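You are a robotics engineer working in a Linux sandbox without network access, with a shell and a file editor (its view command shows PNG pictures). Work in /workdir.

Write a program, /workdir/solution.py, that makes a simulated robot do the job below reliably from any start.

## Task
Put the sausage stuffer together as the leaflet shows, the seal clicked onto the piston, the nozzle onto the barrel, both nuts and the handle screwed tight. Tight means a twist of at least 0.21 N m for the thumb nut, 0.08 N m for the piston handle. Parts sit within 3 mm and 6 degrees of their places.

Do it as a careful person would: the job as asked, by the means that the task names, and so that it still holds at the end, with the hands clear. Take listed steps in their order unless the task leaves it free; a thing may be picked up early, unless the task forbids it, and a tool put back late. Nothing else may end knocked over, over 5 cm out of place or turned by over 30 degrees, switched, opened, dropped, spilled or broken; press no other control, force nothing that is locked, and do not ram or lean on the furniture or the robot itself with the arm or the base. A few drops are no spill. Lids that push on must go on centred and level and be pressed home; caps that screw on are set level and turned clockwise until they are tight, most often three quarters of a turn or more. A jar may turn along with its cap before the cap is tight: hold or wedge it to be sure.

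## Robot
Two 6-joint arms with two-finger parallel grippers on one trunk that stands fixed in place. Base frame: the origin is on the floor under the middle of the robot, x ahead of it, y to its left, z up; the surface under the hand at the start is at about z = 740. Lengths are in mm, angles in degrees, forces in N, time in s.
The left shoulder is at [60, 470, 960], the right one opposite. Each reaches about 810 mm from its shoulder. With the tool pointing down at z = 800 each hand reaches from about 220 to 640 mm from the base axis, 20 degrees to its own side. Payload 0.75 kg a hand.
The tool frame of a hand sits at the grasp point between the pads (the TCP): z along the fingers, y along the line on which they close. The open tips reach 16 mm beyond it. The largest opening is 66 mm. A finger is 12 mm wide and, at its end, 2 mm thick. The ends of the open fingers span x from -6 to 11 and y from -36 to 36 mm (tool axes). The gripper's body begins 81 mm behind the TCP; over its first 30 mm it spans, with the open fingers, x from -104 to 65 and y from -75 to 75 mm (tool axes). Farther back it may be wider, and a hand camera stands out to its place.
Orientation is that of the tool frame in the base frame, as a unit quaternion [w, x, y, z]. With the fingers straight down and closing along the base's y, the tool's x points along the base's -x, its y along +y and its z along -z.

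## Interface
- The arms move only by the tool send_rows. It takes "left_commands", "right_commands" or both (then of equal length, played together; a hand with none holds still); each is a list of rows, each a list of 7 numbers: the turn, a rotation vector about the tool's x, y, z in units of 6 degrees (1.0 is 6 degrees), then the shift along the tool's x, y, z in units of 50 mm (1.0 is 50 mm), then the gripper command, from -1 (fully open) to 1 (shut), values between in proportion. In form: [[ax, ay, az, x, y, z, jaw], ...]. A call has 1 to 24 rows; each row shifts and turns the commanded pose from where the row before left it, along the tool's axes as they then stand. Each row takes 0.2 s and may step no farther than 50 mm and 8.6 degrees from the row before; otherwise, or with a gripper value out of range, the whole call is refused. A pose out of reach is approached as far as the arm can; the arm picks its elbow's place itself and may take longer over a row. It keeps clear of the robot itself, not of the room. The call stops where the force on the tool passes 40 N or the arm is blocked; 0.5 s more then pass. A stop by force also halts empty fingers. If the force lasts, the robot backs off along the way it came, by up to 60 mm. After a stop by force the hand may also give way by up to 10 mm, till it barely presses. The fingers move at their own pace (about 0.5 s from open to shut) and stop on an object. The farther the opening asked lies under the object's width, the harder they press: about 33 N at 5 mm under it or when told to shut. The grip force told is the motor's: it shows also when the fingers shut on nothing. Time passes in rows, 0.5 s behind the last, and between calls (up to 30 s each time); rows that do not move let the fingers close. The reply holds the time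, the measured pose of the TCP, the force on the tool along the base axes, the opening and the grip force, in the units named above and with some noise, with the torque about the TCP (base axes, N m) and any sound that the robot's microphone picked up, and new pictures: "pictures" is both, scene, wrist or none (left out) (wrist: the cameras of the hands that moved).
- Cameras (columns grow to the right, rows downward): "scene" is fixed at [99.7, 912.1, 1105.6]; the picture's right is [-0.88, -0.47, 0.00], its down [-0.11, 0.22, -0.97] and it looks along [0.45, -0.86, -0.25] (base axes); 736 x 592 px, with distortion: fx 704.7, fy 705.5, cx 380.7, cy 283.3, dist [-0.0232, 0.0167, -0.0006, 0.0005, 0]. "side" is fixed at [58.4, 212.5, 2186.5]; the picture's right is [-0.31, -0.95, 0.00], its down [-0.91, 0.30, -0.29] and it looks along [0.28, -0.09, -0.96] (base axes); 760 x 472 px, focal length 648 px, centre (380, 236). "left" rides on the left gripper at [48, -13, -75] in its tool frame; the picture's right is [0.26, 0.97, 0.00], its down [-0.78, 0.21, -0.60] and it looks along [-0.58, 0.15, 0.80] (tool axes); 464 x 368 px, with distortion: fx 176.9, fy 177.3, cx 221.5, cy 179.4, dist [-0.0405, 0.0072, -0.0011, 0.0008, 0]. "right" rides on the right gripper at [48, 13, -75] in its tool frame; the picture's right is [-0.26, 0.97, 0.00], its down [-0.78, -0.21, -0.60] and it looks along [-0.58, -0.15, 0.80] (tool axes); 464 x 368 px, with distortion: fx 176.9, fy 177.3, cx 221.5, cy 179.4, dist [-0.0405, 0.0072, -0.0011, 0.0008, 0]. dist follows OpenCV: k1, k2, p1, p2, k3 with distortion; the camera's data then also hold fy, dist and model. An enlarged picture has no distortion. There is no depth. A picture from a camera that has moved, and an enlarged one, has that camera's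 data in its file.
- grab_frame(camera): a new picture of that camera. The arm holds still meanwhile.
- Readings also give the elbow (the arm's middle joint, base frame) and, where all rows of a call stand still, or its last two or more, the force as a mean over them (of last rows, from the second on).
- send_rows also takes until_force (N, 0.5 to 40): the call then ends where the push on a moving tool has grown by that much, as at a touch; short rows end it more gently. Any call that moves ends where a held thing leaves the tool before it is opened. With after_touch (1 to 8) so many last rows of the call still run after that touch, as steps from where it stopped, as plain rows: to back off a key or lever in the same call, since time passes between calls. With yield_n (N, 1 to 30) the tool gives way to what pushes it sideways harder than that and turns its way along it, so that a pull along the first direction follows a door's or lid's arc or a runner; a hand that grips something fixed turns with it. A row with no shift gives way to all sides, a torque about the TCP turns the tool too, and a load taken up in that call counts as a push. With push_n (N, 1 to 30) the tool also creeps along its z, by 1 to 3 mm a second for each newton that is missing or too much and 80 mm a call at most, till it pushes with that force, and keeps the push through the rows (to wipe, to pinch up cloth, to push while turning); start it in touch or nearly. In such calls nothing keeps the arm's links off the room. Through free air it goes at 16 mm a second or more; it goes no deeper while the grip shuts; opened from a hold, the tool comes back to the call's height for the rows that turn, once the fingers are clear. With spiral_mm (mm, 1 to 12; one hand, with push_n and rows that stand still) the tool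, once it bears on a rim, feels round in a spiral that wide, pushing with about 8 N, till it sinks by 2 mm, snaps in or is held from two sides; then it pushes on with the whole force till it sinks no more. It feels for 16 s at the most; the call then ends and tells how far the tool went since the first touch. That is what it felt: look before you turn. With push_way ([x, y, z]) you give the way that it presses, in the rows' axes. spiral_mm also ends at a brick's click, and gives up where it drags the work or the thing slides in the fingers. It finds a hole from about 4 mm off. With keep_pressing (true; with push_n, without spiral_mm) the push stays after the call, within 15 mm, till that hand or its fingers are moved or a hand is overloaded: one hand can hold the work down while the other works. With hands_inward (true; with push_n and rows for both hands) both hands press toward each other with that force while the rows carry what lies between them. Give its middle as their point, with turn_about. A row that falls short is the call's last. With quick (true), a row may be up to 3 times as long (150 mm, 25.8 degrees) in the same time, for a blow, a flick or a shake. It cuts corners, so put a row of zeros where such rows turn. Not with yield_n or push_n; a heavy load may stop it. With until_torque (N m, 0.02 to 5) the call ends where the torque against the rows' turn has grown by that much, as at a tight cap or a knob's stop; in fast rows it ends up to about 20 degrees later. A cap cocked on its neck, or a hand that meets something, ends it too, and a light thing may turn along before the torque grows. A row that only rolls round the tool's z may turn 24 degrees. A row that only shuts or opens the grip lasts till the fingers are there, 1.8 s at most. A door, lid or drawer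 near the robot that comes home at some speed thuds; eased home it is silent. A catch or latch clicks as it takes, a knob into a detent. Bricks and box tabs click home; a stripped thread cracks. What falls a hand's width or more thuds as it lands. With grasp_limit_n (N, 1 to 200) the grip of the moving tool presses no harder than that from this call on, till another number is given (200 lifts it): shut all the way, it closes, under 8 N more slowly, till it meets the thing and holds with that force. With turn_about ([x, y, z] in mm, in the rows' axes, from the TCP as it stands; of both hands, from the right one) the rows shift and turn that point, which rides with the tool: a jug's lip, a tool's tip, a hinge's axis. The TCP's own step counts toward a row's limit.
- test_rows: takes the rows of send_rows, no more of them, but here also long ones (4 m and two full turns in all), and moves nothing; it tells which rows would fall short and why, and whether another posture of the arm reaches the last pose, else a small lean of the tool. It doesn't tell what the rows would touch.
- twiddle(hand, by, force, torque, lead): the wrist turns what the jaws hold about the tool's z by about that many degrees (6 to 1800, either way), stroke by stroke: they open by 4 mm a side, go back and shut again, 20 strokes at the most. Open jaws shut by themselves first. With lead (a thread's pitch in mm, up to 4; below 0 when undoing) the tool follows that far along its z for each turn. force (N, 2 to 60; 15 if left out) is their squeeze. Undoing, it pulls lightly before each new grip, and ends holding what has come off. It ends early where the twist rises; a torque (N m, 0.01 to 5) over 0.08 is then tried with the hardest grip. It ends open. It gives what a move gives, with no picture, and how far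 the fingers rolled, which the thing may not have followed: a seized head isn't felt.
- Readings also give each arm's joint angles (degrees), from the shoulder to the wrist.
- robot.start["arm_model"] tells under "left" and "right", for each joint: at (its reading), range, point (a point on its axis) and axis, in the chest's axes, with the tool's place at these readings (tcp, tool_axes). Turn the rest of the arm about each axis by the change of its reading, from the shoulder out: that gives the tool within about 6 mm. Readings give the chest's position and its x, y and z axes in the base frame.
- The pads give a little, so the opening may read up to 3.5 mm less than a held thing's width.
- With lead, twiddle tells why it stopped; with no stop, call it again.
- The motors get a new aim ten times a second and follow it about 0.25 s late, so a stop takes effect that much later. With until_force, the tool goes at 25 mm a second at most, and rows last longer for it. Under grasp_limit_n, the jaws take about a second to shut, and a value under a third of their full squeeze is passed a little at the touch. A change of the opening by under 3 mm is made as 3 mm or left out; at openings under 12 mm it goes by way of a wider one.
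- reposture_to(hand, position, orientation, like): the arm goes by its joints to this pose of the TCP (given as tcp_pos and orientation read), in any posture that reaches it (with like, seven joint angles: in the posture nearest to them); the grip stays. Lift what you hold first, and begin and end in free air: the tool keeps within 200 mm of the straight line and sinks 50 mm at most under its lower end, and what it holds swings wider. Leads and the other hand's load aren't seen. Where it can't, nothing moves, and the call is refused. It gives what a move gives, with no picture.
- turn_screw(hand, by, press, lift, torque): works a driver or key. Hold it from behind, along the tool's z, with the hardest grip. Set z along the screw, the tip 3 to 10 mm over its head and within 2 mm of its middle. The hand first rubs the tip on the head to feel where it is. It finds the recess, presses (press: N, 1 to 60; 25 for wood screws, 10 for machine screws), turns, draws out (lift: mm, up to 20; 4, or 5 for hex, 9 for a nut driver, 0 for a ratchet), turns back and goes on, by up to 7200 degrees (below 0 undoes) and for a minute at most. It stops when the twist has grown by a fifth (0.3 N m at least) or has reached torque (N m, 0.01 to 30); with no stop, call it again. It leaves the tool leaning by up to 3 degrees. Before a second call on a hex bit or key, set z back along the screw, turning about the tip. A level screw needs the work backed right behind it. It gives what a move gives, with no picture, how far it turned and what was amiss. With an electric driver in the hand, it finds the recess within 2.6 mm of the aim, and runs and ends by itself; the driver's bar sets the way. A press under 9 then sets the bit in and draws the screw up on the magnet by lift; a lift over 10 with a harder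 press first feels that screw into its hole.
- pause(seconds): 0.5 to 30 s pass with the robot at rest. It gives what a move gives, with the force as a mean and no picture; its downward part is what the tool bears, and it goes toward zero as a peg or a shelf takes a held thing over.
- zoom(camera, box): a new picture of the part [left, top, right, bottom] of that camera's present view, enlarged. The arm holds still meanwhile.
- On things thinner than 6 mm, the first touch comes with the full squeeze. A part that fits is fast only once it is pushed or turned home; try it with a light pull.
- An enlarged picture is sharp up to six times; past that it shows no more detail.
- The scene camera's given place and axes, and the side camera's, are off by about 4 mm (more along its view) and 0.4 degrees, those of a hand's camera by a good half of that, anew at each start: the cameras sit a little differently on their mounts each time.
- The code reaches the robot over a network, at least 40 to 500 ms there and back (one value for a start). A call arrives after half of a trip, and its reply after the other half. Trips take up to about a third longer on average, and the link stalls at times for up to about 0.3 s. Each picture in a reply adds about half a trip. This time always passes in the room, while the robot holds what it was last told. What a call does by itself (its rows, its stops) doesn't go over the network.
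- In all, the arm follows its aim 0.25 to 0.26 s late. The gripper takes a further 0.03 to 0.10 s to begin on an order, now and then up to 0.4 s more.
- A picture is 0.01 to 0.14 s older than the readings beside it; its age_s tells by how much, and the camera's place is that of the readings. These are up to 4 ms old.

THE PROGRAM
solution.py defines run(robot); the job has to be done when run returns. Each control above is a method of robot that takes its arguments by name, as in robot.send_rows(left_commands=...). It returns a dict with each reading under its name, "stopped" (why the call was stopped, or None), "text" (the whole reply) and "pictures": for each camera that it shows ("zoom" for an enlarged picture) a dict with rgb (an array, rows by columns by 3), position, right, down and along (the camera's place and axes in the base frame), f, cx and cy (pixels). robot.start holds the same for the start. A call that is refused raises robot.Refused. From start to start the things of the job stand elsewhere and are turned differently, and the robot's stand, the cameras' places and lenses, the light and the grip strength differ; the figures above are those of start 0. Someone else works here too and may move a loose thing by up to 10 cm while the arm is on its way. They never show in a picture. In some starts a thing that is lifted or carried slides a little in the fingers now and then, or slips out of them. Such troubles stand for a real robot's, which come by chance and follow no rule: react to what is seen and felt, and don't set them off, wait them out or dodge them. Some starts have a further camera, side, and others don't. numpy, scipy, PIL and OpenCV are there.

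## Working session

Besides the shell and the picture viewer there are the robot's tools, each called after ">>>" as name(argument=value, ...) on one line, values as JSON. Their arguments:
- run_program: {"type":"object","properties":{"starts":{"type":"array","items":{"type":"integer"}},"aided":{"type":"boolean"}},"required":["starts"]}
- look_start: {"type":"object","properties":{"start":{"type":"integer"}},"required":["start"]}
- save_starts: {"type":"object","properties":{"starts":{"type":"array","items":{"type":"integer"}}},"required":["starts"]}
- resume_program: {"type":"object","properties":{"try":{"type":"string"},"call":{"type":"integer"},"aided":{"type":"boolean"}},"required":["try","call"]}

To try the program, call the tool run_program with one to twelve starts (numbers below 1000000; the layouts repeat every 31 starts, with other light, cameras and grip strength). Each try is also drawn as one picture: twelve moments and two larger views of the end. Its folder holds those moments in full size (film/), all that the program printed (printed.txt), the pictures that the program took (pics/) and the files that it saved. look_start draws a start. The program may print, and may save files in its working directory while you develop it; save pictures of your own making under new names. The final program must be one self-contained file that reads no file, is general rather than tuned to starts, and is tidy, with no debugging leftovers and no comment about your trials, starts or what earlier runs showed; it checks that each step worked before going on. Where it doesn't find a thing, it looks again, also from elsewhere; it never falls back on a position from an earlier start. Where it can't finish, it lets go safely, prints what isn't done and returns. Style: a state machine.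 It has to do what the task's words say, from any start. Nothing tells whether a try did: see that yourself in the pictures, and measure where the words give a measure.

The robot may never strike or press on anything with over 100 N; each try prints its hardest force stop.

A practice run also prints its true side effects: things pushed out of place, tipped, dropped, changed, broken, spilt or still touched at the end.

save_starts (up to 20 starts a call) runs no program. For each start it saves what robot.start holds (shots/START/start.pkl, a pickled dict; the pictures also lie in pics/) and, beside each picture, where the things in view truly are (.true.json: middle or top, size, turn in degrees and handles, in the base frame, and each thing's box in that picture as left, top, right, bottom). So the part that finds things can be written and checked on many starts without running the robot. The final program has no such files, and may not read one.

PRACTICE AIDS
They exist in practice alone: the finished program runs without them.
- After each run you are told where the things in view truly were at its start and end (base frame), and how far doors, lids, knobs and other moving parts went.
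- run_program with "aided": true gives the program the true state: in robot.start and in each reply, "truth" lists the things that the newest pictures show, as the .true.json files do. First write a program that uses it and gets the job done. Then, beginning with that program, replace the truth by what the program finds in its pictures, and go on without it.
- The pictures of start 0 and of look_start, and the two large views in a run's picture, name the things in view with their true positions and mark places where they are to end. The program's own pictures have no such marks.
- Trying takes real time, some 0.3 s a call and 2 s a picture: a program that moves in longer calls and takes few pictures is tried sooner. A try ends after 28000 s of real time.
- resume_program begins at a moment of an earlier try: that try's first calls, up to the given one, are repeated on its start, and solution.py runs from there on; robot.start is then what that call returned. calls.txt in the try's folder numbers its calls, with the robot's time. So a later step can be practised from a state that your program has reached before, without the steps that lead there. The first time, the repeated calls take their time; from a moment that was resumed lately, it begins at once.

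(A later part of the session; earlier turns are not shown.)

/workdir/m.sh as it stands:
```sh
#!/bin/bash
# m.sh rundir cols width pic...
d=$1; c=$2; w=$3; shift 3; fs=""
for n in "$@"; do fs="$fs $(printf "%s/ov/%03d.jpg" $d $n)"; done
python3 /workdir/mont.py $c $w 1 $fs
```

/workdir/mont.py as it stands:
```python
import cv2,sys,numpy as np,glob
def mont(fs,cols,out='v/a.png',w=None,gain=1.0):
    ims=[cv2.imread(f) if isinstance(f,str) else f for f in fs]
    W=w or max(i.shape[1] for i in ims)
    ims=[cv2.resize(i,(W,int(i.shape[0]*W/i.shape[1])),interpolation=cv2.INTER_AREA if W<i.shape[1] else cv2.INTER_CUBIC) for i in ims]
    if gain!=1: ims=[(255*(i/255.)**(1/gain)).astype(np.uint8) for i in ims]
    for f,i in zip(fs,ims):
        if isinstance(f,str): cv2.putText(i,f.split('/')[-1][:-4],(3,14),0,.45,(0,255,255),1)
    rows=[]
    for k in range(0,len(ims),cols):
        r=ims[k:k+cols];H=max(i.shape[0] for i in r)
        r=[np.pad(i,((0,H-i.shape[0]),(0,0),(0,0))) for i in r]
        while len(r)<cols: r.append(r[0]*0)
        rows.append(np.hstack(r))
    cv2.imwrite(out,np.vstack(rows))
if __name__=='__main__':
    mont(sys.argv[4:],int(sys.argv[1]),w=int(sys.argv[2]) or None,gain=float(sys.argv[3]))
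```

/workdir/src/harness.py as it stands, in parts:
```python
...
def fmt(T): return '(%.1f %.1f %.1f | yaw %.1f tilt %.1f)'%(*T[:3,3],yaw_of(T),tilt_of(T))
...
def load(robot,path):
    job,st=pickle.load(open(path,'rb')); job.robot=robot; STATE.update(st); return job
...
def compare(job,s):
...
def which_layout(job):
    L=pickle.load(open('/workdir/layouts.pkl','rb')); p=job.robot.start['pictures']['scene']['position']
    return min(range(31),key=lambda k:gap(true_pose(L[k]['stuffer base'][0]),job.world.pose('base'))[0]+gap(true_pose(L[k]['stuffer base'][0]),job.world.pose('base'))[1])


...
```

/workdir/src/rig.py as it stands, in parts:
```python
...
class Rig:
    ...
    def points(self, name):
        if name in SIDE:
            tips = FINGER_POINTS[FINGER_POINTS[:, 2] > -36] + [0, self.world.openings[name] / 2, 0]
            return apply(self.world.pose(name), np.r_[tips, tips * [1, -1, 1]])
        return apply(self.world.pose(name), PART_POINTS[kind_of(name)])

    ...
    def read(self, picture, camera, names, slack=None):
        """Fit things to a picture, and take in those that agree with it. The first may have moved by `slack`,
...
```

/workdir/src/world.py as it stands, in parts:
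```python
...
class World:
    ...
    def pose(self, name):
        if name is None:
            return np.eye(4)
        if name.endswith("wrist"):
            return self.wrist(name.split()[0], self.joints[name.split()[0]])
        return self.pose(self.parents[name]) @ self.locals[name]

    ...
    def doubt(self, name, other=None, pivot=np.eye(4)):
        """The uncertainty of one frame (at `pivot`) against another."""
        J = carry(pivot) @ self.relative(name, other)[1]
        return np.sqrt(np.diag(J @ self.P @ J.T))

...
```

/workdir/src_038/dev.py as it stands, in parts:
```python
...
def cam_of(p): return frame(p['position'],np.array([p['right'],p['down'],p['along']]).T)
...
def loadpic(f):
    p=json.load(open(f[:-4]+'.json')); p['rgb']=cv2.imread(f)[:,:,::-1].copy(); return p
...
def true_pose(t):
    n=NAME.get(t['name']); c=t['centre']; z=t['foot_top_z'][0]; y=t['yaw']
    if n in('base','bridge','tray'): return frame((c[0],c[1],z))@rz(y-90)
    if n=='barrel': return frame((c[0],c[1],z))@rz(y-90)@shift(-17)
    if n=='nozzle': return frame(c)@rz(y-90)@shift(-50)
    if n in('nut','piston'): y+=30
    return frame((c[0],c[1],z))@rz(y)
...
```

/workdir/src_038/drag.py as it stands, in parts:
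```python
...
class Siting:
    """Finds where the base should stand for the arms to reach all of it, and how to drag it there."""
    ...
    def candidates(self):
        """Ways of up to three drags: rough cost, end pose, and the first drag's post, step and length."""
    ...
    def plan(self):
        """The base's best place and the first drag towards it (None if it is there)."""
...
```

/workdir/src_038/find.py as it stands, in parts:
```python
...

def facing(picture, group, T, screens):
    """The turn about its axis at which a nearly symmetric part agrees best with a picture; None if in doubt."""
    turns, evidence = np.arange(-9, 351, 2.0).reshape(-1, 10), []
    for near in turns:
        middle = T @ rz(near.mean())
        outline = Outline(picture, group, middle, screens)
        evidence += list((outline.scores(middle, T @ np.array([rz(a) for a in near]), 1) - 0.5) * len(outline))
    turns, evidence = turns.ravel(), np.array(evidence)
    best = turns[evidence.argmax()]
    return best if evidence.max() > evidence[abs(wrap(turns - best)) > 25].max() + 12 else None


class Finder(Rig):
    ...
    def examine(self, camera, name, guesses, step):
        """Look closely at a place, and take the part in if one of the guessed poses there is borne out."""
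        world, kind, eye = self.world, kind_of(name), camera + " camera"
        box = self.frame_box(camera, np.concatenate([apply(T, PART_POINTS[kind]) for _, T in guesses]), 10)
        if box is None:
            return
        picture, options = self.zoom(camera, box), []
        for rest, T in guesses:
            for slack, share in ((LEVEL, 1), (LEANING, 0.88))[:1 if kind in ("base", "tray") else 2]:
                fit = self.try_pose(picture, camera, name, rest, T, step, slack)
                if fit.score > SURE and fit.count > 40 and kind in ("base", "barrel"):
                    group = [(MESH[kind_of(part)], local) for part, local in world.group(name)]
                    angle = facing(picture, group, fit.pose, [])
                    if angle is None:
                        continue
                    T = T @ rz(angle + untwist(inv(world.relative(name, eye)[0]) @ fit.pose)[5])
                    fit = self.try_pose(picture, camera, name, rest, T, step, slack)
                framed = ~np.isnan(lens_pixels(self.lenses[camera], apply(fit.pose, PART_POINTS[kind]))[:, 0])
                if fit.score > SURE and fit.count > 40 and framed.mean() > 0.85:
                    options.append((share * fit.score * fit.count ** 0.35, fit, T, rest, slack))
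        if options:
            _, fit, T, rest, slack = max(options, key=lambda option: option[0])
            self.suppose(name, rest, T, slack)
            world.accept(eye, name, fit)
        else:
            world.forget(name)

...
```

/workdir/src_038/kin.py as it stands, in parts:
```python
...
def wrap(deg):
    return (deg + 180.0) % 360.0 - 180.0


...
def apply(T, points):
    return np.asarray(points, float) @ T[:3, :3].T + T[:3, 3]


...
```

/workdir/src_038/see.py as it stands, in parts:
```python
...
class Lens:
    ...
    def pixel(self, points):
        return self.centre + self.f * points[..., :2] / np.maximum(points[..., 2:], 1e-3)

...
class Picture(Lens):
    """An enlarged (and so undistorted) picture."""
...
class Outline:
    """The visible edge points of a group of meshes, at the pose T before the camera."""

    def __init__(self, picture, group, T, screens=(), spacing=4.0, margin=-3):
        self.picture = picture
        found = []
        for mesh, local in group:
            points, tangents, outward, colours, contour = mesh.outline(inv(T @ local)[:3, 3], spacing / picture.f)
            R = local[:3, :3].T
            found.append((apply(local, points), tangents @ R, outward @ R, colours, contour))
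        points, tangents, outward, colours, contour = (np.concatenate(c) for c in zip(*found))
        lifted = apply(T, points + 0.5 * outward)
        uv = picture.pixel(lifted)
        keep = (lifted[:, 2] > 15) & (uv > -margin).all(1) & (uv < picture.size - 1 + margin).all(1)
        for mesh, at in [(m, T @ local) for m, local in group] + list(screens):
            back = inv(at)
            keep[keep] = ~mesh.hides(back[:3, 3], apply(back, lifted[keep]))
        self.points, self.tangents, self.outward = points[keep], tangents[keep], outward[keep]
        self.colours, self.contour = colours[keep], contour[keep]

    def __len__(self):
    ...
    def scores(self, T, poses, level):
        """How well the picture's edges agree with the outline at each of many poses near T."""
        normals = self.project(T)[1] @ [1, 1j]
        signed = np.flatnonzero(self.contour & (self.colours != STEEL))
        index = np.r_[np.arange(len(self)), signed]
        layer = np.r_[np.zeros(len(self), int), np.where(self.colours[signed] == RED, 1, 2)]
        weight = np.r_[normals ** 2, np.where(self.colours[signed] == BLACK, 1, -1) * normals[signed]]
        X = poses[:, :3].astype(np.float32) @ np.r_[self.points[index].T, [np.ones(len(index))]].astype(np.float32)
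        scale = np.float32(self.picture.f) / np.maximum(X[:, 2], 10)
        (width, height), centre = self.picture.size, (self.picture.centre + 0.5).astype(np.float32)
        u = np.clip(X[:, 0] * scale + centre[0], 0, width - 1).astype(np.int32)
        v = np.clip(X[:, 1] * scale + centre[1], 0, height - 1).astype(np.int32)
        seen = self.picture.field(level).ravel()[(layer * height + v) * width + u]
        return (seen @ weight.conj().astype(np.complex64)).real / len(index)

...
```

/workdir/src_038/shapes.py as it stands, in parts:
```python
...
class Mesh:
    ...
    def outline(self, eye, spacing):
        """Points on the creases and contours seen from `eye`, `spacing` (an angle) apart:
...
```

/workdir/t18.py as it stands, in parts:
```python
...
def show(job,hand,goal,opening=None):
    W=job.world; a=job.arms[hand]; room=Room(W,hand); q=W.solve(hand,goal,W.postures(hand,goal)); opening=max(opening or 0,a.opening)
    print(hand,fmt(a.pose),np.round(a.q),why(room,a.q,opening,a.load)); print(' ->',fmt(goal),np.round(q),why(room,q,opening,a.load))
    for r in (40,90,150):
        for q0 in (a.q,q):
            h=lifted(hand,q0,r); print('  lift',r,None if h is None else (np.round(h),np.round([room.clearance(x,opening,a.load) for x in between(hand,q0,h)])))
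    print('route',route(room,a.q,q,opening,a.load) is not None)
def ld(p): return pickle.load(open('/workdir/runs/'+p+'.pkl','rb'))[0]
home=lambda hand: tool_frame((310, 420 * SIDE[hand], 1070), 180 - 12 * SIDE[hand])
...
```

View /workdir/v/b.png

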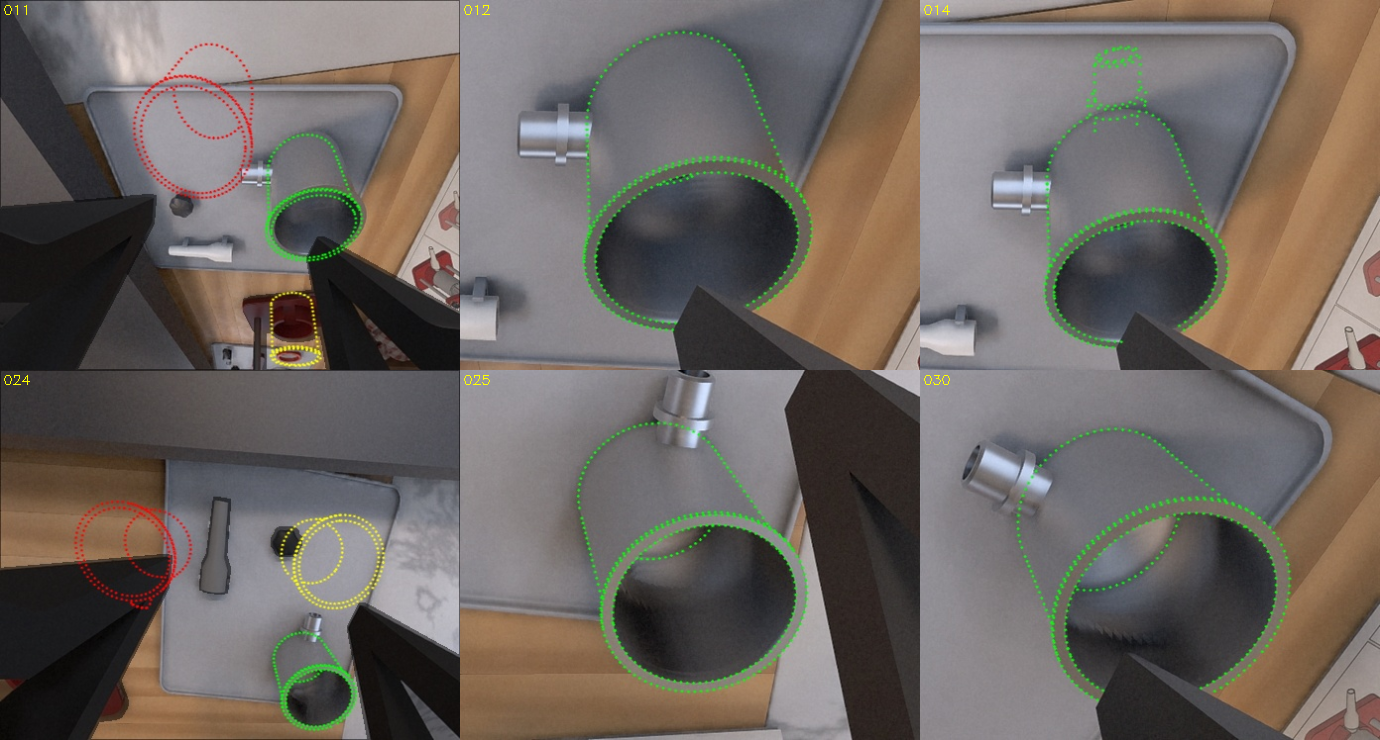

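```bash
cd /workdir && ls runs/039_start6/pics | head -8; head -5 runs/039_start6/calls.txt | cut -c1-200; cat > t20.py <<'EOF'
import sys; sys.path.insert(0,'/workdir/src')
import os,glob; os.makedirs('/tmp/off',exist_ok=True); os.chdir('/tmp/off')
from harness import *
L=pickle.load(open('/workdir/layouts.pkl','rb'))
cases=[]
for s in (3,5,6,7,8,9,16,18,19,22,33,66):
    B=true_pose(L[s%31]['stuffer barrel'][0]); n=0
    for f in sorted(glob.glob('/workdir/runs/039_start%d/pics/*zoom*.png'%s))[:60]:
        d=loadpic(f); C=cam_of(d)
        if C[1,3]<0 or C[1,3]>800 or d['f']<400: continue
        T=inv(C)@B; p=Picture(d); uv=p.pixel(apply(T,(0,0,55)))
        if (abs(uv-p.centre*0-p.size/2)>p.size*.3).any() or 130*p.f/T[2,3]>p.size[1]*1.1: continue
        fit=Fit(p,[(MESH['barrel'],np.eye(4))],T,np.diag(np.square([20,20,12,4,4,3.])))
        if fit.score>.62 and n<6: cases.append((s,f,fit.pose,fit.score)); n+=1
print(len(cases)); pickle.dump(cases,open('/tmp/facing.pkl','wb'))
EOF
time python3 t20.py
```

```text
000_left.json
000_left.png
000_right.json
000_right.png
000_scene.json
000_scene.png
000_side.json
000_side.png
1 1.7 s send_rows
2 2.7 s send_rows
3 5.7 s send_rows
4 11.2 s send_rows
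5 11.2 s zoom
35
real	0m8.446s
user	0m12.456s
sys	0m0.211s
```

```bash
cd /workdir && cat > t21.py <<'EOF'
import sys; sys.path.insert(0,'/workdir/src')
import os,glob; os.makedirs('/tmp/off',exist_ok=True); os.chdir('/tmp/off')
from harness import *
G=[(MESH['barrel'],np.eye(4))]
def sub(o,k):
    o=copy.copy(o)
    for a in ('points','tangents','outward','colours','contour'): setattr(o,a,getattr(o,a)[k])
    return o
def ev(p,T,level,base,mask):
    turns=np.arange(-9,351,2.).reshape(-1,10); E=[]
    for near in turns:
        m=T@rz(near.mean()); o=Outline(p,G,m)
        if mask: o=sub(o,np.linalg.norm(o.points[:,:2],axis=1)>44)
        E+=list((o.scores(m,T@np.array([rz(a) for a in near]),level)-base)*len(o)) if len(o) else [0]*10
    turns=turns.ravel();E=np.array(E);b=turns[E.argmax()]
    return '%4d %4.0f %4.0f'%(wrap(b),E.max(),E[abs(wrap(turns-b))>25].max())
for s,f,T,sc in pickle.load(open('/tmp/facing.pkl','rb')):
    p=Picture(loadpic(f)); print(s,f[-12:],'%.2f'%sc,'|'.join(ev(p,T,*a) for a in ((1,.5,0),(1,.5,1),(1,.3,1),(0,.2,1),(1,.2,1))))
EOF
time python3 t21.py
```

```text
3 010_zoom.png 0.78    1  105   94|   1   10    1|   1   26    2|   1   30    2|   1   34    2
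3 022_zoom.png 0.85   -1  253  248| 109    3    0|  -1   20    4|  -1   27    5|  -1   33    7
3 023_zoom.png 0.87   -1  197  194| 101    3    0|  -1   14    5|  -1   20    4|  -1   25   10
3 030_zoom.png 0.84    1  179  152|   1   11    0|   1   39    0|   1   22    0|   1   53    0
5 019_zoom.png 0.70   97  175  174|  67    2    0|  67    3    3|  -1   22    2|  -1   12    6
5 020_zoom.png 0.67   61  145  142|  67    1    0|  67    2    2|   1   24    2|   1    9    7
5 027_zoom.png 0.68    1  176  173| 171    0    0|   1    5    0|   1    5    0|   1   13    3
5 028_zoom.png 0.64   -1  181  173| 171    0    0|  -1   17    1|  -1   13    2|  -1   27    4
5 093_zoom.png 0.77 -101  206  204|-149    0    0|  -1    4    0|  -1   23    0|  -1   16    0
6 025_zoom.png 0.83  121  170  168|  71    0    0| 159    1    1|  -1   25    2|  -1   12    4
6 026_zoom.png 0.83  119  139  138|  71    0    0|  71    0    0|   1   15    0|  -1    3    3
6 032_zoom.png 0.86    1  217  206| 171    0    0|   1   17    1|   1   18    2|   1   28    3
6 033_zoom.png 0.85    1  189  183| 171    0    0|   1   17    0|  -1   22    1|   1   29    2
6 037_zoom.png 0.75   -1  154  147|-167    0    0|  -1   20    2|   1   24    0|  -1   33    3
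6 038_zoom.png 0.66   -3  162  155|  -3    2    0|  -3   28    1|  -3   48    0|  -3   41    3
7 092_zoom.png 0.75 -159  149  145|-159    5    1|   5   13    8|   5   26    7|   5   20   10
8 019_zoom.png 0.80  159  238  235| 157    4    1| 157    7    6|  -5   36    6|  -5   17    9
8 020_zoom.png 0.87  159  211  205| 159    5    3| 159    8    6|  -3   31    7| 159    9    9
9 019_zoom.png 0.85    1  207  175|   1   18    0|   1   46    0|   1   26    0|   1   60    1
9 117_zoom.png 0.84 -141  170  167|-141    3    0|-141    5    4|  -1   17    5|  -1   13    5
16 018_zoom.png 0.96    1  280  256|   1   12    2|   1   39    6|  -1   39    5|   1   52    8
18 021_zoom.png 0.87   -1  204  176|  -1   13    1|  -1   40    1|   1   26    1|  -1   54    2
18 116_zoom.png 0.84  121  187  184| 121    4    0| 121    5    3|  -1   16    6|  -1   12    6
19 020_zoom.png 0.78    1  160  152|  89    1    1|   1   22    2|   3   34    1|   1   34    3
19 021_zoom.png 0.80    1  130  128| 151    1    1|   1   10    1|   1   24    2|   1   19    2
19 098_zoom.png 0.98   -1  221  218|  -1    5    2|  -1   10    7|  -1    9    3| 171   13   12
22 019_zoom.png 0.81   -1  188  167|  -1    5    0|  -1   28    0|  -1   34    0|  -1   40    0
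22 020_zoom.png 0.82   -1  183  169|  91    0    0|  -1   23    0|  -1   31    0|  -1   35    1
33 029_zoom.png 0.76   -1  151  141|  91    0    0|  -1   17    0|  -1   28    0|  -1   29    3
33 030_zoom.png 0.68  141  112  111| 153    1    0|  -3    7    1|  -3   18    1|  -3   17    2
33 036_zoom.png 0.87  -99  212  212| 171    2    0|   1   11    5|   1   16    2|   1   21    6
33 037_zoom.png 0.85 -119  183  180| 171    3    0| 171    5    3|  -1   10    3|  -1   12    6
33 103_zoom.png 0.86 -141  249  248| -85    2    1| 171    6    5|   1    6    3| 171    9    7
33 104_zoom.png 0.88 -161  281  281| -85    0    0| -85    4    4|   1   14    2|   1    8    7
66 020_zoom.png 0.83    1  187  157|   1   15    0|   1   42    1|  -1   23    2|   1   56    4
real	0m6.037s
user	0m11.844s
sys	0m0.068s
```

```bash
cd /workdir && cat > t22.py <<'EOF'
import sys; sys.path.insert(0,'/workdir/src')
import os,glob; os.makedirs('/tmp/off',exist_ok=True); os.chdir('/tmp/off')
from harness import *
L=pickle.load(open('/workdir/layouts.pkl','rb'))
G=[(MESH['base'],np.eye(4))]
def sub(o,k):
    o=copy.copy(o)
    for a in ('points','tangents','outward','colours','contour'): setattr(o,a,getattr(o,a)[k])
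    return o
def ev(p,T,level,base,mask):
    turns=np.arange(-9,351,2.).reshape(-1,10); E=[]
    if mask==2: turns=np.array([[0.],[180]])
    for near in turns:
        m=T@rz(near.mean()); o=Outline(p,G,m)
        if mask: o=sub(o,(abs(o.points[:,1])<16)&(o.points[:,0]>36)&(o.points[:,2]>PLATE+.5))
        E+=list((o.scores(m,T@np.array([rz(a) for a in near]),level)-base)*len(o)) if len(o) else [0]*len(near)
    turns=turns.ravel();E=np.array(E);b=turns[E.argmax()]
    return '%4d %4.0f %4.0f'%(wrap(b),E.max(),E[abs(wrap(turns-b))>25].max())
for s in (3,5,6,7,8,9,16,18,19,22,33,66):
    B=true_pose(L[s%31]['stuffer base'][0]); n=0
    for f in sorted(glob.glob('/workdir/runs/039_start%d/pics/*zoom*.png'%s))[:14]:
        d=loadpic(f); C=cam_of(d)
        if d['f']<350: continue
        T=inv(C)@B; p=Picture(d); uv=p.pixel(apply(T,(0,0,75)))
        if (abs(uv-p.size/2)>p.size*.25).any() or not .45<230*p.f/T[2,3]/p.size[1]<1.3: continue
        fit=Fit(p,G,T,np.diag(np.square([15,15,10,3,3,3.])))
        if fit.score>.6 and n<3: n+=1; print(s,f[-12:],'%.0f %.2f'%(p.f,fit.score),'|'.join(ev(p,fit.pose,*a) for a in ((1,.5,0),(0,.2,0),(0,.2,1),(0,.2,2))))
EOF
time python3 t22.py
```

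```text
3 011_zoom.png 2373 0.72    1  308  289|   1  377  343|  -1   17   17|   0   19    4
5 007_zoom.png 2507 0.86    1  556  469|  -1  513  451|   1   29   18|   0   35   -4
6 007_zoom.png 1320 0.78   -1  298  241|  -1  353  310|  -1   12   10|   0   13  -10
6 008_zoom.png 2710 0.80   -1  612  518|   1  575  514|-123   21   19|   0   39  -17
7 007_zoom.png 2481 0.90    1  573  483|   1  535  454|   1   32   16|   0   46  -10
8 007_zoom.png 4214 0.93    1  587  522|   1  552  502|-139   16   14|   0   27   -6
9 007_zoom.png 2320 0.77   -1  392  363|  -1  352  346|  35   24   24|   0   18    7
16 007_zoom.png 2438 0.77   -1  315  301|  -1  335  319| -93   28   16|   0   15   10
18 008_zoom.png 2545 0.86   -1  617  578|  -1  543  509| 121   19   17|   0   13    2
19 006_zoom.png 1240 0.92    1  343  285|   1  425  377|  -1   17   11|   0   21   -7
19 008_zoom.png 2421 0.94    1  679  581|   1  700  631| -55   18   17|   0   43   -8
22 006_zoom.png 1359 0.85    1  339  300|   1  371  339|  -1   19   14|   0   20   -9
22 007_zoom.png 2396 0.89   -1  535  467|  -1  513  457|  -1   26   23|   0   43  -11
33 006_zoom.png 1193 0.77 -179  229  228|   1  239  227| 115   13   12|   0   12    0
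33 007_zoom.png 2425 0.76   -1  403  394|  -1  370  339| -31   23   22|   0   28    1
33 009_zoom.png 2523 0.76   -1  419  414|  -1  393  365| -31   24   23|   0   30    1
66 007_zoom.png 2303 0.82   -1  449  424|  -1  423  403|  -1   27   23|   0   27   10
real	0m6.775s
user	0m13.138s
sys	0m0.152s
```

```bash
cd /workdir && python3 - <<'EOF'
def sub(f,a,b,n=1):
    p='src/'+f+'.py'; s=open(p).read(); assert s.count(a)>=1,(f,a); open(p,'w').write(s.replace(a,b,n))
sub('see','''        self.points, self.tangents, self.outward = points[keep], tangents[keep], outward[keep]
        self.colours, self.contour = colours[keep], contour[keep]
''','''        keep &= np.linalg.norm(points[:, :2], axis=1) >= beyond
        self.points, self.tangents, self.outward = points[keep], tangents[keep], outward[keep]
        self.colours, self.contour = colours[keep], contour[keep]
''')
sub('see','''    """The visible edge points of a group of meshes, at the pose T before the camera."""

    def __init__(self, picture, group, T, screens=(), spacing=4.0, margin=-3):''','''    """The visible edge points of a group of meshes at the pose T before the camera, `beyond` or more off its axis."""

    def __init__(self, picture, group, T, screens=(), spacing=4.0, margin=-3, beyond=0):''')
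sub('see','''.real / len(index)''','''.real / max(len(index), 1)''')
sub('find','''def facing(picture, group, T, screens):
    """The turn about its axis at which a nearly symmetric part agrees best with a picture; None if in doubt."""''','''def facing(picture, group, T, beyond):
    """The turn about its axis at which a nearly symmetric part agrees best with a picture; None if in doubt.
    Only what lies `beyond` that far from the axis tells."""''')
sub('find','''        outline = Outline(picture, group, middle, screens)
        evidence += list((outline.scores(middle, T @ np.array([rz(a) for a in near]), 1) - 0.5) * len(outline))''','''        outline = Outline(picture, group, middle, beyond=beyond)
        evidence += list((outline.scores(middle, T @ np.array([rz(a) for a in near]), 0) - 0.2) * len(outline))''')
sub('find','''.max() + 12 else None''','''.max() + 9 else None''')
sub('find','''angle = facing(picture, group, fit.pose, [])''','''angle = facing(picture, group, fit.pose, 44 if kind == "barrel" else 0)''')
EOF
cat > t23.py <<'EOF'
exec(open('/workdir/t18.py').read().split("if __name__")[0])
for p in ('039_start5/state_813','039_start19/state_164','039_start22/state_313','039_start22/state_316'):
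    print(p); j=ld(p); show(j,'left',home('left')); a=j.arms['right']; print('  right',fmt(a.pose),np.round(a.q))
EOF
python3 t23.py
```

```text
039_start5/state_813
left (255.2 -67.5 852.0 | yaw -174.1 tilt 165.9) [ 76.  52.  49. -19.  80.  85.] fing:nozzle 47 body:arm 18 arm:arm 77
 -> (310.0 420.0 1070.0 | yaw 168.0 tilt 180.0) [ 13. -19. 108.  -5.  93.   1.] fing:robot 168 body:robot 175 arm:robot 217
  lift 40 (array([ 76.,  50.,  45., -19.,  85.,  83.]), array([6., 5.]))
  lift 40 (array([ 13., -19., 100.,  -5., 100.,   1.]), array([38., 38., 38.]))
  lift 90 (array([ 76.,  50.,  36., -19.,  94.,  80.]), array([  6.,   6., -10., -27.]))
  lift 90 (array([ 13., -16.,  88.,  -5., 110.,  -0.]), array([38., 38., 38., 38., 38.]))
  lift 150 (array([ 77.,  44.,  34., -19., 101.,  78.]), array([  6., -15., -20., -18.]))
  lift 150 None
route False
  right (391.4 -39.2 1002.0 | yaw -153.9 tilt 179.5) [ 53.  42.  36.  -0. 101.  30.]
039_start19/state_164
left (394.9 20.5 820.3 | yaw 104.0 tilt 133.4) [ 67.  44.  82. -60.  56.  34.] fing:barrel 23 body:arm -8 arm:base 39
 -> (310.0 420.0 1070.0 | yaw 168.0 tilt 180.0) [ 11. -19. 108.  -0.  94.   0.] fing:robot 168 body:robot 175 arm:robot 217
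  lift 40 (array([ 67.,  40.,  81., -57.,  58.,  29.]), array([-18., -27.]))
  lift 40 (array([ 11., -18., 100.,  -1., 101.,   0.]), array([38., 38., 38.]))
  lift 90 (array([ 67.,  35.,  79., -54.,  62.,  23.]), array([-20., -28., -26., -35.]))
  lift 90 (array([ 11., -16.,  88.,  -1., 111.,   0.]), array([38., 38., 38., 38., 38.]))
  lift 150 (array([ 67.,  31.,  75., -50.,  67.,  15.]), array([-23., -24., -38., -28., -29.]))
  lift 150 None
route False
  right (407.3 -78.9 967.0 | yaw -90.0 tilt 179.4) [ 48.  35.  55.   1.  90. -40.]
039_start22/state_313
left (116.3 -8.2 896.2 | yaw -172.0 tilt 144.5) [ 95.  35.  78. -33.  80. 113.] fing:robot 41 body:arm 14 arm:arm 74
 -> (310.0 420.0 1070.0 | yaw 168.0 tilt 180.0) [  9. -19. 108.   2.  90.  -3.] fing:robot 168 body:robot 175 arm:robot 217
  lift 40 (array([ 95.,  32.,  75., -33.,  85., 110.]), array([-16.]))
  lift 40 (array([  9., -19., 100.,   2.,  98.,  -3.]), array([38., 38., 38.]))
  lift 90 (array([ 95.,  30.,  69., -33.,  92., 105.]), array([ -9., -25., -29.]))
  lift 90 (array([  9., -16.,  88.,   2., 108.,  -3.]), array([38., 38., 38., 38., 38., 38.]))
  lift 150 (array([ 95.,  29.,  59., -33., 101.,  99.]), array([ -8., -26., -30., -25.,  -2.]))
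  lift 150 (array([  9., -11.,  71.,   2., 120.,  -2.]), array([38., 38., 38., 38., 38., 38., 38., 38., 38., 38.]))
route False
  right (301.2 62.2 973.9 | yaw -155.3 tilt 138.1) [ 75.  30.  73. -37.  52.  69.]
039_start22/state_316
left (90.5 -13.7 933.8 | yaw -171.6 tilt 144.3) [ 98.  34.  71. -32.  88. 112.] fing:robot 78 body:arm 7 arm:arm 89
 -> (310.0 420.0 1070.0 | yaw 168.0 tilt 180.0) [  9. -19. 108.   2.  90.  -3.] fing:robot 168 body:robot 175 arm:robot 217
  lift 40 (array([ 98.,  32.,  67., -32.,  93., 108.]), array([-1., -4.]))
  lift 40 (array([  9., -19., 100.,   2.,  98.,  -3.]), array([38., 38., 38.]))
  lift 90 (array([ 98.,  31.,  59., -33., 101., 103.]), array([-1., -5., -7., -1.]))
  lift 90 (array([  9., -16.,  88.,   2., 108.,  -3.]), array([38., 38., 38., 38., 38., 38.]))
  lift 150 (array([ 98.,  33.,  44., -35., 112.,  96.]), array([-1., -5., -8., -4.,  6., 20., 16.]))
  lift 150 (array([  9., -11.,  71.,   2., 120.,  -2.]), array([38., 38., 38., 38., 38., 38., 38., 38., 38., 38.]))
route False
  right (300.7 62.0 975.9 | yaw -155.0 tilt 138.0) [ 75.  30.  73. -37.  52.  68.]
```

```bash
cd /workdir && grep -v '^  pic' runs/039_start66/log.txt | head -12 | cut -c1-200; cat > t24.py <<'EOF'
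exec(open('/workdir/t18.py').read().split("if __name__")[0])
import glob
f=sorted(int(x.split('_')[-1][:-4]) for x in glob.glob('/workdir/runs/039_start66/state_*'))[1]
j=ld('039_start66/state_%d'%f); compare(j,66); S=Siting(j.world)
for n in j.world.parts: print(n,fmt(j.world.pose(n)))
rough,spent,middle,facing,first=S.candidates(); print(len(rough),S.takers)
for k in np.argsort(rough)[:8]: print(np.round([rough[k],spent[k],middle[k].real,middle[k].imag,np.degrees(np.angle(facing[k]))],1),np.round(first[k],1))
o=Siting.true_cost; od=Siting.drag
def tc(s,B,l):
    c=o(s,B,l); print('  true',fmt(B),c); return c
n=[0,0]
def dr(s,*a):
    d=od(s,*a); n[bool(d)]+=1; return d
Siting.true_cost=tc; Siting.drag=dr
print(S.plan()[:1],n)
EOF
python3 t24.py 2>&1 | head -60; tail -1 /tmp/off/log.txt
```

```text
SAVED 0 at call 0
STATE SURVEY clock 0 real 0
  facing -1.0
  facing 171.0
  facing 1.0
SAVED 32 at call 32
STATE BASE clock 57 real 100
SAVED 32 at call 32
STATE BARREL clock 57 real 102
 REACH barrel left cost 1.8 lean 30 (520.1 383.6 744.0 | yaw 171.7 tilt 0.1) to (516.5 12.8 759.0 | yaw 180.0 tilt 0.1) call 32
  gripped tool (489.4 359.9 844.9 | yaw 126.7 tilt 150.0) open 4.6 F [-2.7  0.2  0.7] M [0.02 0.06 0.02] call 45
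  lined up sd[0.4 0.4 0.5 0.1 0.2 0.2] barrel h 37.1 (0.1 0.7 37.1 | yaw -0.2 tilt 0.3) F [-3.7  3.9 -3. ] open 4.3 call 65
base (516.5 12.8 740.0 | yaw 180.0 tilt 0.1)
left tray (436.8 334.9 740.0 | yaw 171.7 tilt 0.1)
barrel (520.1 383.6 744.0 | yaw 171.7 tilt 0.1)
nozzle (413.9 263.0 764.0 | yaw 171.6 tilt 0.0)
first nut (339.2 325.7 744.0 | yaw 12.7 tilt 0.0)
right tray (446.4 -319.4 740.0 | yaw 179.2 tilt 0.3)
piston (500.9 -397.8 744.1 | yaw 48.5 tilt 0.1)
bridge (634.5 -339.1 740.0 | yaw 0.5 tilt 0.0)
seal (531.7 -260.5 744.0 | yaw 0.3 tilt 0.1)
handle (297.2 -127.9 740.0 | yaw 118.1 tilt 0.1)
second nut (514.7 -194.2 744.0 | yaw 22.0 tilt 0.0)
15157 {'first nut': ['left'], 'second nut': ['right'], 'handle': ['right']}
[ 12.1  10.9 380.5 -36.7  60.2] [ 75.+0.j  -13.+7.5j  12.+0.j ]
[  12.1    9.7  394.5  -39.3 -174.9] [ 75.+0.j -15.+0.j   6.+0.j]
[ 12.2   9.7 397.8 -46.1 174.8] [ 75. +0.j  -14.5+3.9j   6. +0.j ]
[  12.5    9.7  403.2  -44.3 -178.4] [ 75.+0.j  -13.-7.5j   8.+0.j ]
[ 12.7  10.8 382.9 -41.8  67.3] [ 75.+0.j  -13.+7.5j  11.+0.j ]
[ 12.8   9.8 365.7 -20.1 138.2] [ 75.+0.j -15.+0.j  12.+0.j]
[ 13.4   9.6 397.8 -45.  167.9] [ 75. +0.j  -14.5-3.9j   8. +0.j ]
[ 13.8  10.2 394.  -34.6 171.1] [-75. +0.j  -14.5+3.9j   8. +0.j ]
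  true (394.5 -39.3 740.0 | yaw -174.9 tilt 0.0) inf
  true (392.0 -36.1 740.0 | yaw 157.8 tilt 0.0) inf
  true (362.6 -47.2 740.0 | yaw 64.4 tilt 0.0) inf
  true (364.2 -41.9 740.0 | yaw 43.3 tilt 0.0) inf
  true (370.4 -50.0 740.0 | yaw 23.3 tilt 0.0) inf
  true (374.9 62.5 740.0 | yaw 146.7 tilt 0.0) inf
  true (389.2 50.3 740.0 | yaw 161.7 tilt 0.0) inf
  true (396.6 -60.2 740.0 | yaw 42.2 tilt 0.0) inf
  true (392.3 53.1 740.0 | yaw 133.8 tilt 0.0) inf
  true (365.2 44.1 740.0 | yaw 107.4 tilt 0.0) inf
  true (389.3 -37.7 740.0 | yaw 50.2 tilt 0.0) inf
  true (369.5 -25.4 740.0 | yaw 30.8 tilt 0.0) inf
  true (370.5 30.3 740.0 | yaw 143.0 tilt 0.0) inf
  true (383.3 38.0 740.0 | yaw 119.1 tilt 0.0) inf
  true (363.5 -13.5 740.0 | yaw 58.3 tilt 0.0) inf
  true (372.5 -16.1 740.0 | yaw 144.3 tilt 0.0) inf
  true (399.8 55.8 740.0 | yaw 178.1 tilt 0.0) inf
  true (418.8 -82.2 740.0 | yaw 68.6 tilt 0.0) inf
  true (382.6 -22.8 740.0 | yaw -165.4 tilt 0.0) inf
  true (392.7 77.0 740.0 | yaw 154.6 tilt 0.0) inf
  true (389.1 31.6 740.0 | yaw -161.1 tilt 0.0) inf
  true (373.8 18.8 740.0 | yaw -147.9 tilt 0.0) inf
  true (404.4 36.8 740.0 | yaw 150.8 tilt 0.0) inf
  true (364.1 57.4 740.0 | yaw 124.5 tilt 0.0) inf
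  true (420.5 57.2 740.0 | yaw 164.0 tilt 0.0) inf
  true (412.9 55.0 740.0 | yaw 121.6 tilt 0.0) inf
  true (420.4 -56.6 740.0 | yaw 52.9 tilt 0.0) inf
  true (408.0 77.8 740.0 | yaw 138.2 tilt 0.0) inf
  true (391.4 65.8 740.0 | yaw 113.1 tilt 0.0) inf
  true (363.8 85.8 740.0 | yaw 133.8 tilt 0.0) inf
  true (362.5 86.1 740.0 | yaw 85.3 tilt 0.0) inf
  true (374.4 55.1 740.0 | yaw -70.4 tilt 0.0) inf
  true (374.9 95.5 740.0 | yaw -86.5 tilt 0.0) inf
  true (374.1 -90.8 740.0 | yaw 84.3 tilt 0.0) inf
  true (378.8 110.3 740.0 | yaw -106.7 tilt 0.0) inf
  true (354.9 29.9 740.0 | yaw 36.6 tilt 0.0) inf
  true (364.2 96.1 740.0 | yaw -120.9 tilt 0.0) inf
  true (401.1 -49.5 740.0 | yaw -116.6 tilt 0.0) inf
  true (354.6 38.1 740.0 | yaw 92.5 tilt 0.0) inf
  true (432.2 77.2 740.0 | yaw 127.7 tilt 0.0) inf
COMPARE base [1 3 0] y-0 t0 | left tray [3 2 0] y-0 t0 | right tray [5 3 0] y0 t0 | barrel [-2  2  0] y-0 t0 | nozzle [-2  3  0] y-0 t0 | seal [5 3 0] y0 t0 | piston [6 3 0] y-12 t0 | BAD bridge [297  18  -4] y15 t0 | first nut [-1  4  0] y-0 t0 | second nut [5 3 0] y0 t0 | handle [4 2 0] y0 t0
```

```bash
cd /workdir && grep 'bridge' runs/039_start66/log.txt | head -8 | cut -c1-170; n=$(grep 'sweep right bridge' runs/039_start66/log.txt | head -1 | awk '{print $2}'); ./m.sh runs/039_start66 2 560 $n $((n+1)); grep -h 'SHORT\|  call' runs/039_start*/log.txt | sed 's/call [0-9]* //; s/row [0-9]*/row/g; s/[0-9.]* mm/N mm/g' | cut -c1-150 | sort | uniq -c | sort -rn | head -20
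```

```text
  pic 28 sweep right bridge f=244 step 9.1 0.1s: 1.49 (622 -331); 1.43 (342 -356); 1.02 (622 -203)
  pic 29 try right bridge tilt0 level f=982 score 0.59 n312 s2.0 (632.5 -339.3 740.6 | yaw 0.6 tilt 0.0)
  pic 30 try right bridge tilt0 lean f=982 score 0.63 n314 s1.5 (624.1 -332.3 743.0 | yaw -3.0 tilt 6.8)
TROUBLE BRIDGE OutOfReach("the bridge can't be brought to its place") call 246
   at run > go > fit_bridge > bring > fetch
 SHUN the bridge can't be brought to its place [] run > go > fit_bridge > bring > fetch call 246
TROUBLE BRIDGE OutOfReach("the bridge can't be brought to its place") call 246
   at run > go > fit_bridge > bring > fetch
     21   send_rows None heard: snap
     17   send_rows stopped in row (left hand): the torque grew by the amount asked; the commanded pose is now the measured one stopped in row (left hand): th
     15   send_rows stopped in row (right hand): the torque grew by the amount asked; the commanded pose is now the measured one stopped in row (right hand): 
      3   send_rows stopped in row (left hand): the arm was blocked; the commanded pose is now the measured one stopped in row (left hand): the arm was blocke
      3   send_rows stopped in row (left hand): the arm was blocked; the commanded pose is now the measured one heard: snap / stopped in row (left hand): the 
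      3   send_rows None left hand out of reach, approached as far as the arm can: row (row: the arm would meet the robot's body; short by N mm and 0.0 degree
      2   send_rows stopped in row (right hand): the arm was blocked; the commanded pose is now the measured one stopped in row (right hand): the arm was bloc
      2   send_rows stopped in row (left hand): the held thing left the tool; the commanded pose is now the measured one stopped in row (left hand): the held 
      1   send_rows stopped in row (left hand): the held thing left the tool; the commanded pose is now the measured one heard: thud / stopped in row (left ha
      1    SHORT q [108. -68. 133.  -9. 101.  86.] aims [array([107., -69., 136.,  -8.,  98.,  85.]), array([107., -62., 120.,  -9., 107.,  83.]), array([103.
      1    SHORT q [107. -69. 136.  -9.  99.  87.] aims [array([ 71.,   8., 106., -31.,  40.,  46.]), array([ 72., -12., 114., -21.,  57.,  47.]), array([ 73.
      1    SHORT q [107. -65. 127.  -9. 104.  85.] aims [array([108., -68., 133.,  -9., 100.,  85.]), array([106., -61., 124.,  -9., 103.,  83.]), array([103.
```

View /workdir/v/a.png

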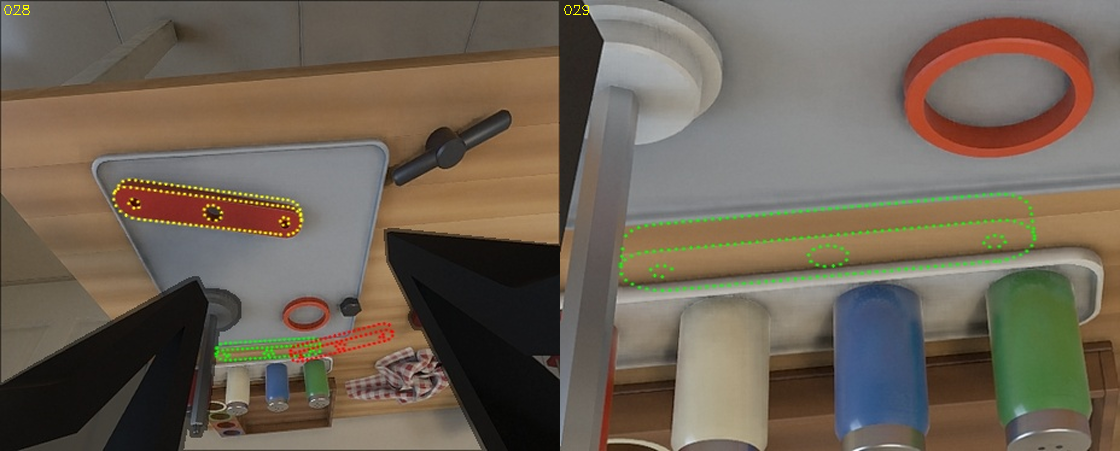

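```bash
cd /workdir && grep -l SHORT runs/039_start*/log.txt; awk '/TROUBLE NUT/{f=1} f' runs/039_start33/log.txt | head -34 | cut -c1-170; echo; awk '/STATE HANDLE/{f=1} f' runs/039_start8/log.txt | head -50 | cut -c1-170
```

```text
runs/039_start5/log.txt
TROUBLE NUT Dropped('the first nut slipped out of the left hand') call 425
   at run > go > fit_screw > bring > carry_on > arrive > go_near > go > travel > follow > play
SAVED 425 at call 425
STATE RECOVER clock 630 real 1051
  pic 283 scene f=2211: base 0.73 n643 s1.4 w1 -1.0 -2.5 -1.1 0.0 -0.0 0.3
  pic 284 sweep right first nut f=341 step 3.2 0.4s: 0.73 (349 221); 0.42 (453 153); 0.32 (275 171)
  pic 285 try right first nut tilt90 level f=1060 score 0.40 n111 s0.6 (348.3 220.2 757.9 | yaw 111.5 tilt 90.1)
  pic 286 try right first nut tilt90 lean f=1060 score 0.43 n108 s1.0 (349.7 220.7 758.6 | yaw 61.1 tilt 95.7)
  pic 287 try right first nut tilt0 level f=1060 score 0.33 n107 s0.8 (340.1 217.5 744.1 | yaw 28.9 tilt 0.0)
  pic 288 try right first nut tilt0 lean f=1060 score 0.35 n109 s0.9 (339.5 216.9 744.6 | yaw 26.2 tilt 2.1)
  pic 289 try right first nut tilt180 level f=1060 score 0.35 n131 s0.8 (340.1 220.9 763.8 | yaw 23.6 tilt 180.0)
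  pic 290 try right first nut tilt180 lean f=1060 score 0.36 n130 s0.8 (339.7 220.7 764.4 | yaw 24.0 tilt 179.1)
  pic 291 try right first nut tilt90 level f=1058 score 0.17 n113 s1.1 (320.3 224.0 757.8 | yaw 60.0 tilt 90.0)
  pic 292 try right first nut tilt90 lean f=1058 score 0.19 n113 s1.1 (321.4 224.4 757.7 | yaw 13.1 tilt 91.8)
  pic 293 sweep right first nut f=399 step 2.8 0.8s: 0.76 (336 215); 0.60 (247 223); 0.45 (476 163)
  pic 294 try right first nut tilt0 level f=1062 score 0.33 n116 s0.6 (336.3 216.6 743.9 | yaw 25.0 tilt 0.0)
  pic 295 try right first nut tilt0 lean f=1062 score 0.40 n121 s0.8 (335.6 216.1 744.6 | yaw 28.1 tilt 3.2)
  pic 296 try right first nut tilt180 level f=1062 score 0.34 n136 s1.0 (335.8 215.8 763.7 | yaw 31.0 tilt 180.0)
  pic 297 try right first nut tilt180 lean f=1062 score 0.34 n123 s1.0 (334.7 216.7 764.3 | yaw 23.9 tilt 178.4)
  pic 298 try right first nut tilt90 level f=1062 score 0.34 n116 s1.4 (339.0 227.4 758.1 | yaw 173.4 tilt 89.7)
  pic 299 try right first nut tilt90 lean f=1062 score 0.37 n116 s1.5 (338.4 228.0 757.5 | yaw 172.3 tilt 89.9)
  pic 300 try right first nut tilt90 level f=1042 score 0.30 n106 s0.8 (246.2 223.8 757.8 | yaw -86.7 tilt 89.9)
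  pic 301 try right first nut tilt90 lean f=1042 score 0.31 n98 s0.9 (246.2 223.2 758.0 | yaw -69.8 tilt 88.3)
  pic 302 sweep right first nut f=437 step 3.1 0.3s: 0.73 (348 224); 0.42 (261 220); 0.37 (442 166)
  pic 303 try right first nut tilt90 level f=1060 score 0.37 n98 s1.1 (346.3 222.1 758.3 | yaw 121.3 tilt 90.0)
  pic 304 try right first nut tilt90 lean f=1060 score 0.39 n89 s1.2 (348.5 222.0 758.8 | yaw 63.4 tilt 94.5)
  pic 305 try right first nut tilt0 level f=1060 score 0.41 n86 s0.8 (336.0 216.7 744.1 | yaw 24.7 tilt 0.0)
  pic 306 try right first nut tilt0 lean f=1060 score 0.39 n89 s1.0 (335.1 216.5 744.6 | yaw 28.0 tilt 4.3)
  pic 307 try right first nut tilt180 level f=1060 score 0.41 n106 s1.2 (339.5 220.9 763.5 | yaw 25.3 tilt 180.0)
  pic 308 try right first nut tilt180 lean f=1060 score 0.42 n107 s1.1 (339.0 220.5 764.2 | yaw 26.9 tilt 178.6)
  pic 309 try right first nut tilt90 level f=1041 score 0.31 n94 s0.8 (261.7 219.6 758.3 | yaw 71.6 tilt 90.1)
  pic 310 try right first nut tilt90 lean f=1041 score 0.29 n101 s0.7 (262.3 220.8 758.0 | yaw 63.0 tilt 90.6)
  pic 311 sweep right first nut f=266 step 4.2 0.3s: 0.56 (219 111); 0.50 (638 -119); 0.48 (219 -75)
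  pic 312 try right first nut tilt90 level f=997 score 0.16 n103 s0.1 (218.3 111.2 754.0 | yaw 92.2 tilt 90.0)

STATE HANDLE clock 1092 real 1879
 REACH handle right cost 1.1 lean 0 (414.1 -289.3 744.0 | yaw 71.3 tilt 0.0) to (406.6 -52.1 938.0 | yaw 66.6 tilt 0.1) call 768
  pic 338 right f=431: handle* REJECT 0.21 n205 s4.8 w24 -8.8 34.7 0.2 0.0 0.0 13.3
TROUBLE HANDLE Trouble('the handle is not where it was') call 770
   at run > go > fit_screw > bring > fetch > take > reach_for > watch
SAVED 770 at call 770
STATE RECOVER clock 1097 real 1885
  pic 339 left f=339: base 0.95 n302 s0.3 w1 0.0 0.4 -0.3 0.0 0.0 -0.0
  pic 340 right f=948: handle* REJECT 0.23 n254 s4.9 w23 -16.5 33.5 -0.1 0.1 0.0 12.6
  pic 341 right f=948: handle* REJECT 0.16 n240 s4.7 w21 -4.5 35.5 0.1 0.0 -0.0 13.8
  pic 342 sweep right handle f=378 step 5.8 0.2s: 0.84 (502 -197); 0.68 (413 -406); 0.61 (403 -446)
  pic 343 try right handle tilt90 level f=1060 score 0.39 n185 s1.7 (508.6 -192.0 754.1 | yaw 82.5 tilt 90.0)
  pic 344 try right handle tilt90 lean f=1060 score 0.45 n185 s1.9 (506.9 -192.6 754.9 | yaw 85.3 tilt 88.4)
  pic 345 try right handle tilt0 level f=1060 score 0.53 n199 s1.2 (520.7 -195.2 740.7 | yaw 82.3 tilt 0.0)
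  pic 346 try right handle tilt0 lean f=1060 score 0.62 n207 s2.2 (520.8 -191.6 741.5 | yaw 91.7 tilt 8.2)
  pic 347 try right handle tilt180 level f=1060 score 0.31 n190 s1.3 (517.0 -196.1 770.5 | yaw 83.0 tilt 180.0)
  pic 348 try right handle tilt180 lean f=1060 score 0.36 n192 s1.3 (516.9 -196.7 770.6 | yaw 94.3 tilt 175.8)
SAVED 783 at call 783
STATE HANDLE clock 1123 real 1917
 REACH handle right cost 1.1 lean 8 (520.4 -191.7 741.3 | yaw 91.4 tilt 8.0) to (406.5 -52.1 938.0 | yaw 66.6 tilt 0.1) call 783
  pic 349 right f=402: handle* REJECT 0.59 n193 s4.8 w11 -8.7 20.5 8.3 0.9 2.7 -5.6
TROUBLE HANDLE Trouble('the handle is not where it was') call 786
   at run > go > fit_screw > bring > fetch > take > reach_for > watch
SAVED 786 at call 786
STATE RECOVER clock 1130 real 1924
  pic 350 left f=337: base 0.93 n299 s0.4 w1 0.3 0.4 -0.7 0.0 0.0 -0.0
  pic 351 right f=1060: handle* 0.62 n276 s2.4 w24 -12.5 14.3 6.4 0.2 0.9 -4.0
SAVED 794 at call 794
STATE HANDLE clock 1150 real 1944
 REACH handle right cost 1.1 lean 7 (507.3 -205.0 743.9 | yaw 87.4 tilt 7.0) to (406.6 -52.0 938.0 | yaw 66.6 tilt 0.1) call 794
  pic 352 right f=428: handle* REJECT 0.48 n215 s1.2 w22 4.0 7.6 0.8 -0.3 0.1 -2.4
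TROUBLE HANDLE Trouble('the handle is not where it was') call 796
   at run > go > fit_screw > bring > fetch > take > reach_for > watch
SAVED 796 at call 796
STATE RECOVER clock 1154 real 1949
END done ['barrel', 'bridge', 'first nut', 'nozzle', 'piston', 'seal', 'second nut'] clock 1154 real 1949
```

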